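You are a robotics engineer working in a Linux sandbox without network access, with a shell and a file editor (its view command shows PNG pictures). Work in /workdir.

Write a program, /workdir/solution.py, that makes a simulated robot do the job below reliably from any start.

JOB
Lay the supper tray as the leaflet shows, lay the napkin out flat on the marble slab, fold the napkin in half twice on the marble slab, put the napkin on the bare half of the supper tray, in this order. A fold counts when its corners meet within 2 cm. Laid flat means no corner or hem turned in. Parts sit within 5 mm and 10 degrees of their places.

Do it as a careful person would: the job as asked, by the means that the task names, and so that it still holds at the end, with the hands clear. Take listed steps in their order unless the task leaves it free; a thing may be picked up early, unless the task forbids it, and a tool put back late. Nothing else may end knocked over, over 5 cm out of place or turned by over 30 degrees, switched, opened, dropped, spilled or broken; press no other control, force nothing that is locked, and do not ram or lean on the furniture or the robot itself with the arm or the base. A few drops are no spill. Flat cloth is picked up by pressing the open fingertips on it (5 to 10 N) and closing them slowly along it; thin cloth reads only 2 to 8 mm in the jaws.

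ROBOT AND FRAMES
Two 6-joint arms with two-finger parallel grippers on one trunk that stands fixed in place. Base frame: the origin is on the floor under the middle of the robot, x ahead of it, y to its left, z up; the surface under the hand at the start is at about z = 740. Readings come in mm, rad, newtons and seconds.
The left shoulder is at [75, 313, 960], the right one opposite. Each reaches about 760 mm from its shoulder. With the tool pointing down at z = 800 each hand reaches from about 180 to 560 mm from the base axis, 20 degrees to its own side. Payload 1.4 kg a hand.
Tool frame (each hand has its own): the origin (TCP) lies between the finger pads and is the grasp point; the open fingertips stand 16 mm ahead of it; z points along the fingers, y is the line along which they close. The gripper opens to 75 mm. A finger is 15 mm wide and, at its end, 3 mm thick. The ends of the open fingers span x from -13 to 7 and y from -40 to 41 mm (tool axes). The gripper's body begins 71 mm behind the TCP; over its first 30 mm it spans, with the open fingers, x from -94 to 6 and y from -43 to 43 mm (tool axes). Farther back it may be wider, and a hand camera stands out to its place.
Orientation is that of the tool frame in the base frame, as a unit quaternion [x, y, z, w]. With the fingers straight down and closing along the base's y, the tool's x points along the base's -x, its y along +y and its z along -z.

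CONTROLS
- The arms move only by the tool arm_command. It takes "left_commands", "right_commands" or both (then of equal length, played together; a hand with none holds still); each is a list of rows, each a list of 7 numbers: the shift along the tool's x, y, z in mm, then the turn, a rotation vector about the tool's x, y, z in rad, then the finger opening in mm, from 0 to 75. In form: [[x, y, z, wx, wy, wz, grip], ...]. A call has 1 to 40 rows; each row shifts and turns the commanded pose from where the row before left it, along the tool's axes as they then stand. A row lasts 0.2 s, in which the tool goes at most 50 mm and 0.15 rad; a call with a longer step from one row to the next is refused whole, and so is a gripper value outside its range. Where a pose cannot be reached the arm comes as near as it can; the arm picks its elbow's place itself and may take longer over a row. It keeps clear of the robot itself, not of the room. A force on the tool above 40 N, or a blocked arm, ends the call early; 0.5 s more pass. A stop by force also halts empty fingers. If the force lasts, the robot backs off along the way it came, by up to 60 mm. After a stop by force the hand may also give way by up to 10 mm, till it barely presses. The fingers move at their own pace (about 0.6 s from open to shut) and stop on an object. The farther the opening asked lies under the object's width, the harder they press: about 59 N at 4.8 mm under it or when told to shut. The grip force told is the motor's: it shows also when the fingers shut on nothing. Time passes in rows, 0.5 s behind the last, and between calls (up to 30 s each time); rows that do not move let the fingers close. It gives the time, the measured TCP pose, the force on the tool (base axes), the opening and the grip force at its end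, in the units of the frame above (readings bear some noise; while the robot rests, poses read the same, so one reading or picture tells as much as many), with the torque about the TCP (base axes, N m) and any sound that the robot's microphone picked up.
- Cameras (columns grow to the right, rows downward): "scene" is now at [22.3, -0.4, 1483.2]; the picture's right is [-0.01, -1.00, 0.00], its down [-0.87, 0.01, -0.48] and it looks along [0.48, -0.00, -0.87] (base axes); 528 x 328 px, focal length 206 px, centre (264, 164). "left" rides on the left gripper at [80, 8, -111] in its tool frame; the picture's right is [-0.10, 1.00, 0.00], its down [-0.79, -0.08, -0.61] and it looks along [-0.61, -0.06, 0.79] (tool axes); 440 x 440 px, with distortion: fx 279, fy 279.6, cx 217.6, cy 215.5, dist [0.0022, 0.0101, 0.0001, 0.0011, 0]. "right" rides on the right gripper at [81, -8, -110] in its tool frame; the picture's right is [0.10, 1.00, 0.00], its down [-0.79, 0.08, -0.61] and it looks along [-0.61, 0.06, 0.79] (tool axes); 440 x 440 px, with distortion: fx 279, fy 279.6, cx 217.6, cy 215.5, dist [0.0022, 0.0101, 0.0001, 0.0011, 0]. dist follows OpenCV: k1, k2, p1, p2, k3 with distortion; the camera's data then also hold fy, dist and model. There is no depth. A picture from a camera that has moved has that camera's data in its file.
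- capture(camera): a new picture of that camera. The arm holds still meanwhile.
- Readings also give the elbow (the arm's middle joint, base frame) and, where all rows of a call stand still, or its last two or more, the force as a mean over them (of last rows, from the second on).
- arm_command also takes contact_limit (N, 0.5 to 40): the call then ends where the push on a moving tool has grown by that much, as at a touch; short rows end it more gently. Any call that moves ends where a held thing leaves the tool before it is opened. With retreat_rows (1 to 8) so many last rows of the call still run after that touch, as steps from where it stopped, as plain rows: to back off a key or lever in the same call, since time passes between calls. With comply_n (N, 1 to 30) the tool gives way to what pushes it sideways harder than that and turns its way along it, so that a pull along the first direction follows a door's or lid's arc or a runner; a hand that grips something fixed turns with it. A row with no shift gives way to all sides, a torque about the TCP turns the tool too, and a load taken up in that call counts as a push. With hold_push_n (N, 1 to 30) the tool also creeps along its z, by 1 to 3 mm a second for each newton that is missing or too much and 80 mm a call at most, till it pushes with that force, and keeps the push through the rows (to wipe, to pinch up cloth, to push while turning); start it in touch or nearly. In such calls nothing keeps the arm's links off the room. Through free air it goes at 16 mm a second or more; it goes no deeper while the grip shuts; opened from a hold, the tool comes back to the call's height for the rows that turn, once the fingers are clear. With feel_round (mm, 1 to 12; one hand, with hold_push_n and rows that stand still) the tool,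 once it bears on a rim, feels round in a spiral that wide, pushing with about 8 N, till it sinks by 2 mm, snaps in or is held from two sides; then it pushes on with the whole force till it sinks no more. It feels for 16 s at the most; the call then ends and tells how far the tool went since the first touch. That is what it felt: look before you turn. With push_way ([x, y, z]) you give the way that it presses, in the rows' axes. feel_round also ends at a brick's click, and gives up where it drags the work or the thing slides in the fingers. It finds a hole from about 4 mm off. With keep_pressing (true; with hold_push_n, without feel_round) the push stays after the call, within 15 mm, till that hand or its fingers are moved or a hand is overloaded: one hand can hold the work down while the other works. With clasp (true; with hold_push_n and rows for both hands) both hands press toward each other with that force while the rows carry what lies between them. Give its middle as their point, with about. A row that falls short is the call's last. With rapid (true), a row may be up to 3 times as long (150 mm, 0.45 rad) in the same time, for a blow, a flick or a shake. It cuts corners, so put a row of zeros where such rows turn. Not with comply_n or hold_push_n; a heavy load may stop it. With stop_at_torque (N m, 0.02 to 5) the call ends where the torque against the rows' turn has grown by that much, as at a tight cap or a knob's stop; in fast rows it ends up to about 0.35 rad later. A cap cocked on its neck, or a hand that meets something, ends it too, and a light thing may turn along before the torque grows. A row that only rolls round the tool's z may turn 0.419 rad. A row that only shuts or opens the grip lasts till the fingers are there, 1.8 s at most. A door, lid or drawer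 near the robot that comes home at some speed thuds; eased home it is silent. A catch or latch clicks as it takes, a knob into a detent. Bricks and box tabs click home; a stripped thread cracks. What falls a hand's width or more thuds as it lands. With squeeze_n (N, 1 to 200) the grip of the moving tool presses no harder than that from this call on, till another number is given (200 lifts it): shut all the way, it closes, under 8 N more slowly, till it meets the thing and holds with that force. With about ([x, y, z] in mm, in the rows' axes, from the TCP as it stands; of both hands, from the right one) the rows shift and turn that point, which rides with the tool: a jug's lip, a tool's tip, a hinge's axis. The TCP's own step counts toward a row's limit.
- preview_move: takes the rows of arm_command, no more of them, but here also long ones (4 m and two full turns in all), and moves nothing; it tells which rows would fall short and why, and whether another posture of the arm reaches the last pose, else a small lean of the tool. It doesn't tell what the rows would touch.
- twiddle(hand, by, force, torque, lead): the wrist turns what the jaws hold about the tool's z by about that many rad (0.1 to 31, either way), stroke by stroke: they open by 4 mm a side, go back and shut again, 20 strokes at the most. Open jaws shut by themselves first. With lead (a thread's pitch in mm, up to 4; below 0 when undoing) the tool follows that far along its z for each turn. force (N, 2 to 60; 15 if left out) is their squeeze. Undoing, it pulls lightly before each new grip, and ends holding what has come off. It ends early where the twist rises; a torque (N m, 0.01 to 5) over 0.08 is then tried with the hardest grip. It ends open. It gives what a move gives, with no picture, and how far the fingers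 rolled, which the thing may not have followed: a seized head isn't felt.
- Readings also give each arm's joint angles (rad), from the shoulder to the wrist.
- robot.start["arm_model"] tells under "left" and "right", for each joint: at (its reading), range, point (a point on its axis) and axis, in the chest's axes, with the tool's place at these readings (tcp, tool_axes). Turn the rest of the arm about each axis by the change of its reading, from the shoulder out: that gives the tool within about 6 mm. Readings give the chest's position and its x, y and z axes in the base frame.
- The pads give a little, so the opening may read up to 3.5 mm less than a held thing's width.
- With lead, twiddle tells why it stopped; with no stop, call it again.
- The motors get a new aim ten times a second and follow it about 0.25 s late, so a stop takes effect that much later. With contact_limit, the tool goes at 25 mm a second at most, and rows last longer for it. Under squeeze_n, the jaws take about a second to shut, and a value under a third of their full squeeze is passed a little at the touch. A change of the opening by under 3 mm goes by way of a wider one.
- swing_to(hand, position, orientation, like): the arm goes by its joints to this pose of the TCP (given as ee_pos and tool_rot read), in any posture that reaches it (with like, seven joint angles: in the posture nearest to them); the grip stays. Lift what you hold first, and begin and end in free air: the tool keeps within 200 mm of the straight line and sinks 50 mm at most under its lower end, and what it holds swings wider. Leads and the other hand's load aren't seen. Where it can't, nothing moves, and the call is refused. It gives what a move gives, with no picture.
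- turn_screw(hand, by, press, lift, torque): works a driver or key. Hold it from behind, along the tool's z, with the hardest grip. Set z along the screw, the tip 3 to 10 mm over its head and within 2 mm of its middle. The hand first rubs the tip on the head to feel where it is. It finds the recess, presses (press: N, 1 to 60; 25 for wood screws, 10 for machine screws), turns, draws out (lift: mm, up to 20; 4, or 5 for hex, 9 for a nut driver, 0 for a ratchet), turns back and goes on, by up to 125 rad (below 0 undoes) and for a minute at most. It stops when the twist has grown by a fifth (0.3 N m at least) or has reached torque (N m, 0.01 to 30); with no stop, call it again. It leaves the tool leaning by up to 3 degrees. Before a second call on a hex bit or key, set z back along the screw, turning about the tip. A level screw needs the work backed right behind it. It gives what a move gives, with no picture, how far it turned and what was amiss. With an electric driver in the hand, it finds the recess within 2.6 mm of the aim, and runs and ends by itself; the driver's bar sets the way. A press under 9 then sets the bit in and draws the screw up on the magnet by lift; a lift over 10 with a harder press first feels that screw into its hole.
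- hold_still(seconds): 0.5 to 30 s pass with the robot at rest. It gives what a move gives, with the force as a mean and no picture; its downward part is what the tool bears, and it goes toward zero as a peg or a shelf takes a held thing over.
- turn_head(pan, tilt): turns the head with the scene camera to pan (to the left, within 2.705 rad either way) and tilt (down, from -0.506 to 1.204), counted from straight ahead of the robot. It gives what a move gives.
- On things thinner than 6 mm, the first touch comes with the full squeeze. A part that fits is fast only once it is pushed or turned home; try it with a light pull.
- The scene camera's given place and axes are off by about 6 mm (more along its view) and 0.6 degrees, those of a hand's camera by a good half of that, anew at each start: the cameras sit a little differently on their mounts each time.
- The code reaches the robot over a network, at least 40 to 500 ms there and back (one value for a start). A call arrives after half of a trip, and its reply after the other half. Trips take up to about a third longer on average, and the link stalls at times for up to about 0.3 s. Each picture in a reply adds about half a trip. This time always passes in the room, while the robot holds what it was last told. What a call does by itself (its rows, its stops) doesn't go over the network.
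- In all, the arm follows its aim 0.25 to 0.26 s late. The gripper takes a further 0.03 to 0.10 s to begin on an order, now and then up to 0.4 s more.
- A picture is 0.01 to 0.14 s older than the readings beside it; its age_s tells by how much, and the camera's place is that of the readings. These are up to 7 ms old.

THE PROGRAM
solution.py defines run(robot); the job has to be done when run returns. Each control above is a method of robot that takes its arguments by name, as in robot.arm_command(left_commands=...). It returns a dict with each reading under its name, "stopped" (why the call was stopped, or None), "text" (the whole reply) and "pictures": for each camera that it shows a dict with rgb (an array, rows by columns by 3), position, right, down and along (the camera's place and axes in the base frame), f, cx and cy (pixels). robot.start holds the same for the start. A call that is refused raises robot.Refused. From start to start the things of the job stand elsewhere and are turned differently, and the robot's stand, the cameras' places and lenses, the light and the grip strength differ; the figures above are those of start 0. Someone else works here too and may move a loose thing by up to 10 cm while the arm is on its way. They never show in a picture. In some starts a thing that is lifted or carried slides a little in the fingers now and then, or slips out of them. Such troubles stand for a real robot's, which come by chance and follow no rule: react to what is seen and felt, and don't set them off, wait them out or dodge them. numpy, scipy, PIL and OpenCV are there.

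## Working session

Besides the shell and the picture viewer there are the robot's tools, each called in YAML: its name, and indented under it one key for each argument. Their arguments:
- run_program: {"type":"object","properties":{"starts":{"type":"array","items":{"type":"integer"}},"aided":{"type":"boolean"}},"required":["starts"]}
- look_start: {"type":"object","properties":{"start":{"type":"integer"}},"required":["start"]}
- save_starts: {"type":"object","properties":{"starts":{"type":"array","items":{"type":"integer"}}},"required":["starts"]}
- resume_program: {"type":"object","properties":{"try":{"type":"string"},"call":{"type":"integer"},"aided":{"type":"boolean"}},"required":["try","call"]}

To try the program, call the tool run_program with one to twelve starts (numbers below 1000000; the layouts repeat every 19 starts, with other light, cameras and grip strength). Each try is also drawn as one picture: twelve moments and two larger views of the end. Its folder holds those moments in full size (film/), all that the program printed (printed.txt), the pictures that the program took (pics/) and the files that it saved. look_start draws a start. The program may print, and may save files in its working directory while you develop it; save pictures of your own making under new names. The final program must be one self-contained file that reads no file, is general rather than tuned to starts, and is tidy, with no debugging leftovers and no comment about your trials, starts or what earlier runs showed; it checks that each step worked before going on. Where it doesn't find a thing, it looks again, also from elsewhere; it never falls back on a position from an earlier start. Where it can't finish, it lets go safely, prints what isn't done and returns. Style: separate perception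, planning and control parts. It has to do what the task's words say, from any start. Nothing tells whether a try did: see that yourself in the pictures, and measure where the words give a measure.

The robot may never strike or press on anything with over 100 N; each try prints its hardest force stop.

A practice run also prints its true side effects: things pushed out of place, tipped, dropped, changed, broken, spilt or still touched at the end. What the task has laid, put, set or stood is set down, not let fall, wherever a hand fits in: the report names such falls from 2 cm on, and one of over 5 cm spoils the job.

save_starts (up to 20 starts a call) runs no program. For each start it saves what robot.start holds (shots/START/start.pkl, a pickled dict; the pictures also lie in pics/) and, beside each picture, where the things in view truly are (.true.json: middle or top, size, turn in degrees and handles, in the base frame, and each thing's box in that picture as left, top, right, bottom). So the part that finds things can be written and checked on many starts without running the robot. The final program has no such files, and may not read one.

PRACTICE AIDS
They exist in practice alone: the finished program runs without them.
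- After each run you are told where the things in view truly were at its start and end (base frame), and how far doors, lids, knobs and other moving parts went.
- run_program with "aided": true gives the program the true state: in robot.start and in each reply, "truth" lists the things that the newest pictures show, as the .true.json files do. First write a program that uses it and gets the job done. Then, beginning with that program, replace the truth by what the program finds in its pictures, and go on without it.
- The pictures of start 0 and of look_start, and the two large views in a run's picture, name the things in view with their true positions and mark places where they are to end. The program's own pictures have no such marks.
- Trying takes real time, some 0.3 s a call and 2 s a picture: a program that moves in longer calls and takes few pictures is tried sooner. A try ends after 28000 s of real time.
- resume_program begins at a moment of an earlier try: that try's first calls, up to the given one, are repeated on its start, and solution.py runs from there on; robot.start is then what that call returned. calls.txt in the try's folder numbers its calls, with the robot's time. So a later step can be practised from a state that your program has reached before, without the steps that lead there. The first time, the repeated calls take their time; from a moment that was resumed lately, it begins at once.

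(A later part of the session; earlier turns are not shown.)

```bash
cd /workdir && ls dev && wc -l dev/p*.py
```

```text
ba.py
bundle.py
cache.py
devlog.py
ed.py
f1.py
fake.py
fake2.py
fit.py
fit2.py
fl.py
g.sh
kin0.py
lag.py
land.py
lays.py
lg.py
ov.py
oz.py
p0_geometry.py
p1_views.py
p2_things.py
p3_napkin.py
p4_planning.py
p5_a_itemplan.py
p5_clothplan.py
p6_control.py
p7_hands.py
p8_items.py
p9_cloth.py
p9z_job.py
pv.py
reg.py
reg2.py
rel.py
resid.py
sets.py
st.py
stiff.py
stops.py
sv.py
t_even.py
t_find.py
t_hold.py
t_items.py
t_plan.py
t_plan2.py
t_prof.py
t_seat.py
t_table.py
t_top.py
t_top2.py
t_top3.py
t_tray.py
t_tray2.py
t_ver.py
vw.py
wp.py
x_base.py
x_cal.py
x_close.py
x_cloth.py
x_clothlib.py
x_f2.py
x_full.py
x_items.py
x_lib2.py
x_meas.py
x_pin.py
x_prev.py
   284 dev/p0_geometry.py
   271 dev/p1_views.py
   325 dev/p2_things.py
   188 dev/p3_napkin.py
   127 dev/p4_planning.py
    89 dev/p5_a_itemplan.py
   104 dev/p5_clothplan.py
   178 dev/p6_control.py
   170 dev/p7_hands.py
   229 dev/p8_items.py
   283 dev/p9_cloth.py
    50 dev/p9z_job.py
    14 dev/pv.py
  2312 total
```

```bash
cd /workdir/dev && cat p9_cloth.py
```

```text
# ======================================================================================
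# The job: the napkin
# ======================================================================================

STUB = 30.0             # this much of a pinched hem stands between the fingers
TAUT = 9.0              # each hand is told to go this much farther than a held hem lets it


class NapkinWork:
    """Corners are counted anticlockwise from the near right one."""

    def __init__(self, hands, table, tray):
        self.hands, self.slab, self.tray = hands, table.slab.middle, tray
        self.turned, self.folded = False, None
        board_edge = table.board.middle[1] - np.abs(table.board.axes[1]) @ table.board.half
        left = min(self.slab[1] + 15, board_edge - 160, 285)
        self.middle = at_height([max(402, self.slab[0] - 42), max(left, self.slab[1] - 45)], TABLE_Z)

    def look(self, middle=None, half=(165, 165)):
        hands, middle = self.hands, self.middle if middle is None else middle
        hands.park(hands.right)
        points = middle + np.array(combinations(*np.outer(half, np.linspace(-1, 1, 7)), [0])).T
        self.views = hands.look_at(hands.left, points, 130 + 1.45 * max(half), 0)
        self.napkin = Napkin(self.views, middle, self.tray.box())
        return self.napkin

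    def plan_hems(self, takes, laters, track=pinch_track(), bite=28.0):
        """Pinches for the left hand or for both. A take is a corner, its neighbour, and the distance from the corner."""
        hems = [self.napkin.hem_point(*take) for take in takes]
        wishes = [(point + (bite - track[0, 3] / 2) * inward, inward, later) for (point, inward), later in zip(hems, laters)]
        return self.hands.plan_touches(self.hands.both[:len(takes)], wishes, track)

    def put_down(self):
        """After a mishap: a hand that still holds cloth lays it down, and both hands rise."""
        hands = self.hands
        for arm in sorted(hands.both, key=Arm.holds):
            if arm.holds():
                outward = unit(at_height(arm.tips(), TABLE_Z) - self.middle)
                if arm.tips()[2] > TABLE_Z + 60:
                    outward = unit([-1, 0.7 if arm is hands.left else -0.7, 0])
                    hands.park(hands.other(arm))
                    hands.carry([arm], [[(self.middle + d * outward + z * UP, arm.axes())]
                                        for d, z in ((-60, 240), (130, 12))], 20)
                hands.let_go([arm], outward)
            elif arm.tips()[2] < TABLE_Z + 70:
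                hands.glide([arm], [60 * UP], 15, PINCH_OPENING)

    def draw_out(self):
        """Pulls the crumpled napkin by its far left part, so that two corners lie apart and within reach."""
        hands, arms, napkin = self.hands, [self.hands.left], self.napkin
        inward = unit(napkin.middle - napkin.corners[2])
        point = napkin.corners[2] + 30 * inward
        hands.pinch(arms, hands.plan_touches(arms, [(point, inward, None)], pinch_track(50, 1, 0), 1))
        pull = self.middle + [70, 112, 0] - point
        hands.glide(arms, [0.1 * pull + 20 * UP, 0.95 * pull + 20 * UP, pull], 15)
        hands.glide(arms, [30 * UP, 80 * UP], 10, [15, 30, 45])

    def plan_spread(self, first, second, insets):
        chord = wrap(heading(self.napkin.corners[first] - self.napkin.corners[second]) - np.pi / 2)
        takes = [(first, second, insets[0]), (second, first, insets[1])]
        inwards = np.array([heading(self.napkin.hem_point(*take)[1]) for take in takes])
        turns = -chord - wrap(inwards - chord, np.pi)
        laters = [(self.middle + [-120, y, 0], angle, 0) for y, angle in zip((110, -110), inwards + turns)]
        return self.plan_hems(takes, laters), turns, NAPKIN_SIDE - sum(insets)

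    def spread(self):
        """Lifts the napkin by two corners, lets it hang with a taut hem and lays it down toward the robot."""
        hands, arms, middle = self.hands, self.hands.both, self.middle
        plan, turns, width = self.choose_spread()
        starts, held = hands.pinch(arms, plan)
        between, centre = starts[0] - starts[1], starts.mean(0)
        chord, half = wrap(heading(between) - np.pi / 2), norm(between) / 2 + 4

        def station(point, share=1.0):
            across = half * way((1 - share) * chord + np.pi / 2)
            return [(point + side * across, about(UP, share * turned) @ axes) for side, turned, axes in zip((1, -1), turns, held)]

        above, hang = at_height(centre + 70 * unit(self.napkin.middle - centre), 880), middle + [80, 0, 300]
        hands.carry(arms, [station(above, 0), station(at_height((above + middle) / 2, 980), 0.4),
                           station(middle + [20, 0, 290], 0.8), station(hang)], 25)
        while (arms[1].miss() - arms[0].miss())[1] / 2 < TAUT - 2 and half < width / 2 + TAUT:
            half = min(half + 8, width / 2 + TAUT)
            hands.carry(arms, [station(hang)], 6)
        path = [(168, 295), (166, 266), (105, 242), (22, 158), (-58, 78), (-122, 10)]
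        hands.carry(arms, [station(middle + [x, 0, z]) for x, z in path], 15)
        hands.let_go(arms, way(np.pi), length=37)
        self.turned = self.napkin.area > 0.6 * NAPKIN_SIDE ** 2

    def turn_hem_out(self):
        """Both hands scoop the near hem outward, where it has fallen back over the cloth."""
        hems = [self.napkin.hem_point(*take) for take in ((3, 0, 40), (0, 3, 40))]
        depths = np.clip((NAPKIN_SIDE - self.napkin.sides()[[2, 0]]) / 2 + 24, 36, 50)
        self.hands.smooth(self.hands.both, [(point + depth * inward, -inward) for (point, inward), depth in zip(hems, depths)], SCOOP)

    def stroke(self, point, outward):
        """Strokes with the nearer hand, or with the other if that one can't."""
        for arm in sorted(self.hands.both, key=lambda arm: norm(point - arm.model.kin.base)):
            try:
                self.hands.park(self.hands.other(arm))
                return self.hands.smooth([arm], [(point, outward)])
            except Trouble as trouble:
                P("TROUBLE stroke", trouble)  #D
                self.put_down()

    def iron_corner(self, corner, dent):
        (point, first), (_, second) = [self.napkin.hem_point(corner, (corner + side) % 4, 0) for side in (1, -1)]
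        inward = unit(first + second)
        self.stroke(point + max(48, 1.6 * dent + 12) * inward, -inward)

    def iron_corners(self):
        for corner, dent in enumerate(self.napkin.dents()[0]):
            if dent > 12:
                self.iron_corner(corner, dent)

    def lay_flat(self):
        steps = []
        for _ in range(14):
            napkin = self.look()
            right, far, left, near = napkin.sides() / NAPKIN_SIDE
            if self.turned and napkin.is_spread() and steps[-2:] != [self.iron_corners] * 2:
                if napkin.dents()[0].max() < (20 if steps[-1] == self.iron_corners else 12):
                    return
                steps.append(self.iron_corners)
            elif not steps or napkin.area < 0.6 * NAPKIN_SIDE ** 2 and steps[-3:] == [self.spread] * 3:
                steps.append(self.draw_out)
            elif min(far, near) > 0.92 and 0.76 < min(right, left) < 0.93 and steps[-2:] != [self.turn_hem_out] * 2:
                steps.append(self.turn_hem_out)
            else:
                steps.append(self.spread)
            P("STEP", steps[-1].__name__)  #D
            self.attempt(steps[-1])
        raise Trouble("the napkin doesn't lie flat")

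    def slide(self, shift):
        """Presses both fingertips on the napkin's leading side and draws it along."""
        frame, ahead = self.napkin.frame(), unit(shift)
        point = frame.mean(0) + 0.3 * NAPKIN_SIDE * ahead
        self.hands.smooth([self.hands.left], [(point, ahead)], np.array([[0, 0, 0, 50], [norm(shift), 0, 0, 50]]))

    def attempt(self, step):
        try:
            step()
            return True
        except Trouble as trouble:
            P("TROUBLE", trouble, [a.stopped for a in self.hands.both])  #D
            self.put_down()
            return False

    def choose_spread(self):
        napkin = self.napkin
        crumpled = napkin.area < 0.6 * NAPKIN_SIDE ** 2
        for first, second in [(3, 0), (1, 0), (0, 1)] if crumpled else [(1, 0), (0, 1), (3, 0)]:
            try:
                return self.plan_spread(first, second, (32, 12) if crumpled else (12, 12))
            except Trouble:
                continue
        raise Trouble("no two corners are within reach")

    def fold(self, arms, takes, lift, drag, bite, dip, stubs, aside, lean):
        """Takes an edge over to the opposite one, and follows that one if it slides meanwhile."""
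        hands, napkin = self.hands, self.napkin
        goals, inwards = np.swapaxes([napkin.hem_point((2 * a - b) % 4, (a + 2) % 4, distance) for a, b, distance in takes], 0, 1)
        ahead = -unit(inwards.sum(0))
        across, sides = np.cross(UP, ahead), np.linspace(1, -1, len(arms))[:, None] * (len(arms) - 1)
        laters = [(goal - (drag + 20) * ahead + 20 * UP, heading(ahead), 2) for goal in goals]
        starts, held = hands.pinch(arms, self.plan_hems(takes, laters, pinch_track(bite + 12, bite / 2 - 1, dip), bite))
        held = [about(UP, wrap(heading(ahead) - heading(axes[:, 1]), np.pi)) @ axes for axes in held]
        motions = [(np.eye(3), -drag * ahead)] * len(arms)

        def go(ends, forward, *path, step=10):
            hands.carry(arms, [[(end + d * forward + z * UP, about(np.cross(UP, forward), share * lean) @ axes)
                                for end, axes in zip(ends, held)] for d, z, share in path], step)

        def watch():
            views = [arm.look() for arm in arms]
            motions[:] = agreeing([napkin.motion(view, ahead, *motion) for view, motion in zip(views, motions)], goals, across)
            watched(napkin, motions, goals, arms)  #D
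            return views

        def landing():
            ends = np.array([spin @ goal + shift for goal, (spin, shift) in zip(goals, motions)])
            leftward = unit(ends[0] - ends[-1] + motions[0][0] @ across)
            forward = np.cross(leftward, UP)
            return ends.mean(0) + (sides * half + aside) * leftward - np.outer(stubs, forward), forward

        go(starts + TAUT * sides * across, ahead, *lift)
        views = watch()
        if len(arms) == 1 and napkin.still_lies(views[0], takes[0][0]):
            go(starts, ahead, (30, 50, 0), (0, 11, 0))
            hands.let_go(arms, -ahead, 10)
            raise Trouble("a layer of the napkin stayed behind")
        half = norm(arms[0].tips() + arms[0].miss() - arms[-1].tips() - arms[-1].miss()) / 2 + 2
        free = NAPKIN_SIDE / 2 - STUB
        go(*landing(), (4 - free, free - 6, 0.2), (-0.55 * free, 0.78 * free, 0.55), (-0.27 * free, 0.43 * free, 0.9))
        watch()
        for _ in range(2):
            ends, forward = landing()
            go(ends, forward, (-10, 27, 1), (-3, 17, 1), (0, 17, 1), step=5)
            for arm in arms:
                arm.settle(1.5, 3)
            watch()
            P('SLID', (landing()[0] - ends) @ forward)  #D
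            if ((landing()[0] - ends) @ forward).max() < 5:
                break
        hands.let_slip(arms, forward)
        return ends + np.outer(stubs, forward), forward

    def fold_away(self):
        """The first fold: both hands take the near hem to the far one."""
        hands, near = self.hands, self.napkin.frame()[:, 0].min()
        if near < 243:
            self.slide(np.array([258 - near, 0, 0]))
            self.look()
        hems, forward = self.fold(hands.both, [(3, 0, 16), (0, 3, 24)], lift=[(0, 25, 0), (0, 80, 0), (0, 160, 0), (15, 124, 0)],
                                  drag=92, bite=self.V['bite1'], dip=0.5, stubs=(18, 33), aside=2, lean=0)
        self.attempt(lambda: hands.smooth(hands.both, [(hem - 60 * forward + UP, forward) for hem in hems]))
        self.look(hems.mean(0) - 70 * forward, (95, 165))
        P('OVER', ((self.napkin.frame()[[2, 1]] - hems) @ np.c_[forward, np.cross(UP, forward)]).ravel() - [0, 16, 0, -24], self.napkin.is_folded(1))  #D
        P('STAGE fold1')  #D

    def fold_leftward(self):
        """The second fold: the left hand takes both layers of the right edge to the left one."""
        (hem,), forward = self.fold([self.hands.left], [(0, 1, self.V['inset'])], lift=[(0, 25, 0), (30, 62, 0), (80, 85, 0)],
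                                    drag=0, bite=self.V['bite2'], dip=2, stubs=(31,), aside=0, lean=1.1)
        napkin = self.look(hem - 70 * forward, (95, 95))
        P('STAGE fold2')  #D
        point, inward = napkin.hem_point(2, 3, 25)
        outward = unit(0.6 * np.cross(UP, inward) - inward)
        for distance in (115, 55) if napkin.evenness(2, 65, 85) < 0.27 else (60,):
            self.stroke(point - distance * outward + 2 * UP, outward)
        self.look(napkin.middle + 15 * outward, (95, 95))
        P('STAGE ironed', self.napkin.is_folded(2))  #D

    def turn_back(self):
        """Takes the top right corner of the halved napkin back toward the robot; the outer finger passes over the lower hem."""
        hands, arms, napkin = self.hands, [self.hands.left], self.napkin
        (start,), (held,) = hands.pinch(arms, self.plan_hems([(1, 0, 22)], [None], pinch_track(40, 13, self.V['undip'])))
        back = napkin.frame()[0] - napkin.frame()[1]
        hands.glide(arms, [15 * UP, 0.3 * back + 80 * UP], 10)
        plog('lifted')  #D
        if not napkin.still_lies(hands.left.look(), 1):
            hands.carry(arms, [[(start + 12 * UP, held)]], 10)
            raise Trouble("both layers came up")
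        end = np.maximum(start + 1.7 * back, [235, -np.inf, 0])
        hands.carry(arms, [[(point, held)] for point in (start + 0.8 * back + 170 * UP, end + 150 * UP, end + 20 * UP)], 15)
        hands.glide(arms, [30 * UP, 80 * UP], 10, [15, 30, 45])

    def move_to_tray(self, opening, diagonal):
        hands, arms, frame, bare = self.hands, [self.hands.left], self.napkin.frame(), self.tray.point([-56, 11, 0])
        point, inward = self.napkin.hem_point(0, 1, norm(frame[1] - frame[0]) / 2)
        ahead, reach = way(-np.pi / 2), NAPKIN_SIDE / 4
        if diagonal:
            point, inward, ahead, reach = frame[0], unit(frame[2] - frame[0]), way(-0.75 * np.pi), 1.41 * reach
        wish = point + (opening / 2 - 11) * inward, inward, (bare, heading(-ahead))
        (start,), (held,) = hands.pinch(arms, hands.plan_touches(arms, [wish], pinch_track(opening, opening / 2, 2), 10))
        held = about(UP, wrap(heading(-ahead) - heading(inward))) @ held
        goal = at_height(bare + (reach - opening + 20) * ahead, TABLE_Z)
        path = [start + [0, -20, 40], goal - 55 * ahead + [0, 140, 46], goal - 55 * ahead + 46 * UP, goal + 20 * UP]
        hands.carry(arms, [[(point, held)] for point in path], 12)
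        hands.let_go(arms, ahead, 19, 30)

    def fold_neatly(self, step, times):
        """Tries a fold for as long as the napkin lies ready for it; tells whether it came out well."""
        for _ in range(3):
            if self.attempt(step):
                return self.napkin.is_folded(times)
            if not (self.look().is_spread() if times == 1 else self.look().is_folded(1)):
                break
        return False

    def fold_twice(self):
        for _ in range(4):
            if self.fold_neatly(self.fold_away, 1) and self.fold_neatly(self.fold_leftward, 2):
                return
            self.lay_flat()
        raise Trouble("the napkin's corners don't meet")

    def put_on_tray(self):
        self.attempt(lambda: self.move_to_tray(*self.V['move']))
        self.look(self.tray.point([-64, 0, 8]), (95, 95))
        P('STAGE tray')  #D
```

```bash
cd /workdir/dev && cat p9z_job.py x_full.py x_cloth.py x_base.py ../b.sh fake.py ed.py
```

```text
# ======================================================================================
# The job as a whole
# ======================================================================================

# The first pictures: the hand's bearing, reach, height, roll, tilt and opening.
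SURVEY = {"right": [(45, 300, 985, 0, 0, 75), (30, 400, 930, 60, 0, 75), (60, 380, 985, -20, 15, 0), (75, 380, 960, -70, 0, 75),
                    (55, 330, 930, 20, -8, 0), (15, 280, 985, 40, 0, 75), (0, 260, 985, 0, 0, 75)],
          "left": [(70, 250, 985, 0, 0, 0), (52, 370, 985, -10, 12, 0), (40, 390, 950, -75, 0, 75), (30, 250, 985, 0, 0, 0),
                   (15, 380, 985, 0, 15, 0), (-5, 400, 930, 70, 0, 75), (-25, 250, 985, 0, 0, 0), (-45, 400, 950, 50, 0, 75),
                   (-25, 340, 890, 0, -15, 75), (10, 330, 990, -60, 0, 75)]}


def survey(hands):
    """Looks over the table with both hands and calibrates the arms by these pictures."""
    calibration, views = Calibration([arm.model for arm in hands.both]), []
    hands.travel(hands.left, hands.polar(hands.left, *SURVEY["left"][0][:5]), 0)
    for arm in (hands.right, hands.left):
        own = []
        for *pose, opening in SURVEY[arm.side]:
            hands.travel(arm, hands.polar(arm, *pose), opening)
            own.append(arm.look())
            calibration.add(own[-1])
        calibration.tips[arm.side] = find_fingertips([view for view in own if view.opening > 70])
        arm.model.white = find_white(own)
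        views += own
    calibration.solve()
    table = Table(views)
    calibration.decks = [table.board, Box(table.tray.middle - 7 * UP, [160, 105, 4], table.tray.axes)]
    calibration.solve((2, 1.2, 0.8, 0.6, 0.6, 0.6))
    DEV.note('models', **{a.side: dict(errors=a.model.errors) for a in hands.both})  #D
    return Table(views), views


def run(robot):
    hands = Hands(robot)
    undone = ["lay the tray", "lay the napkin flat", "fold it twice", "put it on the tray"]
    try:
        table, views = survey(hands)
        tray_work = TrayWork(hands, table, views)
        tray_work.lay_all()
        undone.pop(0)
        napkin_work = NapkinWork(hands, table, tray_work.tray)
        for step in (napkin_work.lay_flat, napkin_work.fold_twice, napkin_work.put_on_tray):
            step()
            undone.pop(0)
    except (Trouble, robot.Refused) as trouble:
        print(f"Not done: {', '.join(undone)} ({trouble})")
    finish(hands, tray_work)  #D

n=ticket()
NapkinWork.V=dict(dip2=2,bite2=(28,34)[n%2],lean=1.1,z=18,stub=31,inset=72,move=((48,1),(40,0))[n//2%2])
before(TrayWork,'lay_all',lambda s:P('variant',n))

def run(robot):
    H,W=setup(robot);P('variant',n);W.lay_flat();W.fold_twice();W.put_on_tray();quiet(H)

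def P(*a):
    print(DEV.calls(),*a,file=open('out.txt','a'))
def begin(robot,resume=None):
    truth()
    if robot.start['time_s']<1:
        H=Hands(robot);H.table,H.views=survey(H);return H
    import pickle
    now=robot.start;Lg=pickle.load(open(f'/workdir/runs/{resume}/log.pkl','rb'));robot.start=Lg[0][2];H=Hands(robot)
    for p in robot.start['pictures'].values(): p['rgb']=cv2.imdecode(p['rgb'],1)
    for a in H.both:
        a.read(now);a.aim=a.q;a.grip=a.opening if a.opening>4 else 0.
        a.model.errors=[kw for n,kw,r in Lg if n=='note:models'][-1][a.side]['errors']
    for l in Lg[:40]: TR.update({t['name']:t for t in l[2].get('truth') or [] if t['name'] not in TR})
    return H
TR={}
def truth():
    TR.update({t['name']:t for t in DEV.truth or []});return TR
def ticket():
    import os
    for n in range(99):
        try: os.mkdir(f'/workdir/tmp/lock{n}');return n
        except FileExistsError: pass
def cors(): return np.array(truth()['napkin']['own_corners'])
def plog(*t): P(*t,cors().ravel().astype(int)-[0,0,740]*4,truth()['napkin']['lies_open'],truth()['napkin']['top_z'])
def after(cls,name,f):
    old=getattr(cls,name)
    def new(s,*a,**k):
        r=old(s,*a,**k);f(s,r,*a);return r
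    new.__name__=name;setattr(cls,name,new)
def quiet(H):
    try:
        for a,b in((H.left,20),(H.right,0)): H.travel(a,H.polar(a,b,430,1250,0,120))
    except Exception as e: P('quiet',e)
def yaw_of(x): return int(np.degrees(wrap(heading(x.axes()[:,1])-np.pi/2)))
def tp(arms): return np.array([a.tips()+a.miss()-[0,0,740] for a in arms]).ravel().round().astype(int)
def before(cls,name,f):
    old=getattr(cls,name)
    def new(s,*a,**k):
        f(s,*a);return old(s,*a,**k)
    new.__name__=name;setattr(cls,name,new)
after(Hands,'pinch',lambda s,r,arms,*a:plog('pinch',[(float(x.opening),yaw_of(x),int(np.degrees(np.arcsin(-x.pose()[1][2,0])))) for x in arms],tp(arms)))
def looked(s,r,*a):
    DEV.note('napkin',count=len(s.views),slab=a[0] if a and a[0] is not None else s.middle);plog('LOOK',round(r.area/288**2,2),r.sides().astype(int),r.weave.count,np.round(r.dents()).ravel().astype(int) if r.weave.is_whole() else '');r.true=cors()
after(NapkinWork,'look',looked)
before(Hands,'let_go',lambda s,arms,*a:plog('landed',tp(arms),[yaw_of(a) for a in arms],np.round([a.miss() for a in arms]).ravel()))
before(Hands,'glide',lambda s,arms,o,*a:plog('swept',tp(arms)) if o[0][2]==25 else 0)
after(Hands,'smooth',lambda s,r,*a:plog('smoothed'))
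def watched(N,motions,goals,arms):
    o=[]
    for g,(R,t) in zip(goals,motions):
        k=norm(N.true-g).argmin();o+=list((R@N.true[k]+t-cors()[k])[:2])
    plog('watch',np.round(o).astype(int),tp(arms))
NM=dict(cup='pudding cup',bottle='cream bottle',shaker='cinnamon shaker',spoon='pudding spoon')
def tc(item):
    t=truth()[NM[item.name]];return np.array(t['centre'])+(0 if item.stands else 28.5*way(np.radians(t['yaw'])))
def ie(item,pose): return f"err {pose[0]-tc(item)} tilt {np.degrees(np.arccos(pose[1][2,2])):.0f}/{truth()[NM[item.name]]['tilt']}"
def ts(item):
    t=truth()['supper tray'];return (tc(item)-t['centre'])@about(UP,np.radians(t['yaw']+90))+[0,0,12]-item.seat
def se(item,target): return f"seen {item.pose[0]-target[0]} true {ts(item)}"

def side(H,c):
    try:
        q=plan_close_view(H.left.model,H.left.aim,c,[],[],H.room(H.left,75));H.travel(H.left,q[0],75);H.left.look()
    except Exception as e: P('side',e)
def setup(robot,resume=None):
    H=begin(robot,resume)
    if not hasattr(H,'table'):
        T=truth();t=np.array(T['supper tray']['centre']);tb=H.table=Table.__new__(Table);B=Box
        tb.tray=B(t,[170,115,11]);tb.slab=B(t+[15,330,-12],[200,200,0]);tb.board=B(at_height(T['serving board']['centre'],745),[135,80,5],about(UP,np.radians(T['serving board']['yaw']+90)));tb.leaflet=B(t+[350,330,120],[148,210,1],about([0,1,0],-1.1));tb.wall=B(t+[0,1125,0],[2000,200,2000]);tb.unknown=B(t-[0,830,0],[600,500,160])
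    items=make_items();tray=Tray(H.table.tray,items)
    H.solids=[i.solid(tray.seat(i)) for i in items]+tray.solids()+H.table.solids()
    return H,NapkinWork(H,H.table,tray)
after(NapkinWork,'lay_flat',lambda *a:P('STAGE flat'))
def finish(H,W):
    for it in W.items: P('END',it.name,ts(it),truth()[NM[it.name]]['tilt'],truth()[NM[it.name]]['yaw'])
    quiet(H)
cd /workdir/dev; cat p[0-9]*.py x_base.py "$@" devlog.py > ../solution.py; python3 -m py_compile ../solution.py; date
rm -rf /workdir/tmp/lock*
# kinematic stand-in for dry runs of the planning code
import sys,pickle,json,glob,numpy as np,os
sys.path.insert(0,'/workdir');import solution as S
from scipy.spatial.transform import Rotation
class Fake:
    class Refused(Exception):pass
    def __init__(s,n):
        s.start=pickle.load(open(f'/workdir/shots/{n}/start.pkl','rb'))
        s.start['truth']=sum([json.load(open(f))['things'] for f in glob.glob(f'/workdir/shots/{n}/pics/*.true.json')],[])
        s.k={h:S.Kinematics(s.start,h) for h in('left','right')};s.p={h:s.k[h].pose(s.k[h].at) for h in s.k};s.r=dict(s.start);s.t=0
    def rep(s):
        for h in s.k: s.r[h+'_joint angles']=np.insert(s.k[h].solve(*s.p[h]),2,0)
        return dict(s.r,pictures={})
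    def swing_to(s,hand,position,orientation,like=None): s.p[hand]=np.array(position),Rotation.from_quat(orientation).as_matrix();return s.rep()
    def arm_command(s,**kw):
        for h in s.k:
            for r in kw.get(h+'_commands',[]):
                p,R=s.p[h];s.p[h]=p+R@r[:3],R@S.turn(r[3:6]);s.r[h+'_opening']=max(r[6],1.5*(p[2]<770 or s.r[h+'_opening']==1.5))
        return s.rep()
    def capture(s,camera): return s.start
    def hold_still(s,seconds): return s.rep()
S.Calibration.solve=lambda s:0;S.Calibration.add=lambda s,v:0
import cv2
ST=[0]
S.Napkin.still_lies=lambda *a:False
S.Napkin.still_lies=lambda *a:False
for nm in('draw_out','spread','fold','move_to_tray'): S.after(S.NapkinWork,nm,lambda *a:ST.__setitem__(0,ST[0]+1))
S.Napkin.motion=lambda s,v,a,R,t:(R,t)
def survey(H):
    T=S.truth();t=np.array(T['supper tray']['centre']);tb=H.table=S.Table.__new__(S.Table);B=S.Box
    tb.tray=B(t,[170,115,11]);tb.slab=B(t+[15,330,-12],[200,200,0]);tb.board=B(T['serving board']['centre'],[135,80,5]);tb.leaflet=B(t+[330,330,120],[148,210,1],S.about([0,1,0],-1.1));tb.wall=B(t+[0,1125,0],[2000,200,2000]);tb.unknown=B(t-[0,830,0],[600,500,160])
    return tb,[]
S.survey=survey
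def look(s,*a,old=S.NapkinWork.look):
    m=s.middle[:2]-[6+110*(ST[0]>3),0] if ST[0]<6 else a[0][:2];sl=s.slab[:2];h=144;S.truth()['napkin']['lies_open']=1
    sq=lambda a,b,c,d:m+np.array([[a,c],[b,c],[b,d],[a,d]])
    poly=[sl+np.array([[-68,-119],[60,-20],[35,75],[-150,40],[-150,-20],[-125,-80]]),m+np.array([[-20,-90],[120,30],[125,170],[-70,140],[-75,0]]),sq(-h,h,-h,110),sq(-h,h,-h,h),sq(0,h,-h,h),sq(0,h,0,h),sq(-72,72,-72,72)][ST[0]]
    def mosaic(v,pts,l):
        im=np.zeros(pts.shape[:2],'f4');cv2.fillPoly(im,[np.int32(poly-pts[0,0,:2])[:,::-1].copy()],1);u=(pts[...,:2]-m+h)/23.3;return np.float32(im*(.17+.7*(np.sin(np.pi*u)**2).prod(-1))),im>-1
    S.mosaic=mosaic;return old(s,*a)
S.NapkinWork.look=look
os.chdir('/workdir/tmp')
for n in sys.argv[1:]:
    ST[0]=int(os.environ.get('ST',0));open('out.txt','w');F=Fake(int(n));F.start['time_s']=9*ST[0];S.run(F);t=open('out.txt').read();print(n,[l.split(')] [')[0].replace('1.5, ','').replace('pinch ','') for l in t.split('\n') if ' pinch ' in l or 'TROUB' in l],t[t.find('Traceback'):][-900:])
os.system('rm -rf /workdir/tmp/lock*')
def sub(f,a,b,n=1):
    f='/workdir/dev/'+f;s=open(f).read();assert a in s,(f,a);open(f,'w').write(s.replace(a,b,n))
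def cut(f,a,b,new):
    f='/workdir/dev/'+f;s=open(f).read();i=s.index(a);j=s.index(b,i) if b else len(s);open(f,'w').write(s[:i]+new+s[j:])
```

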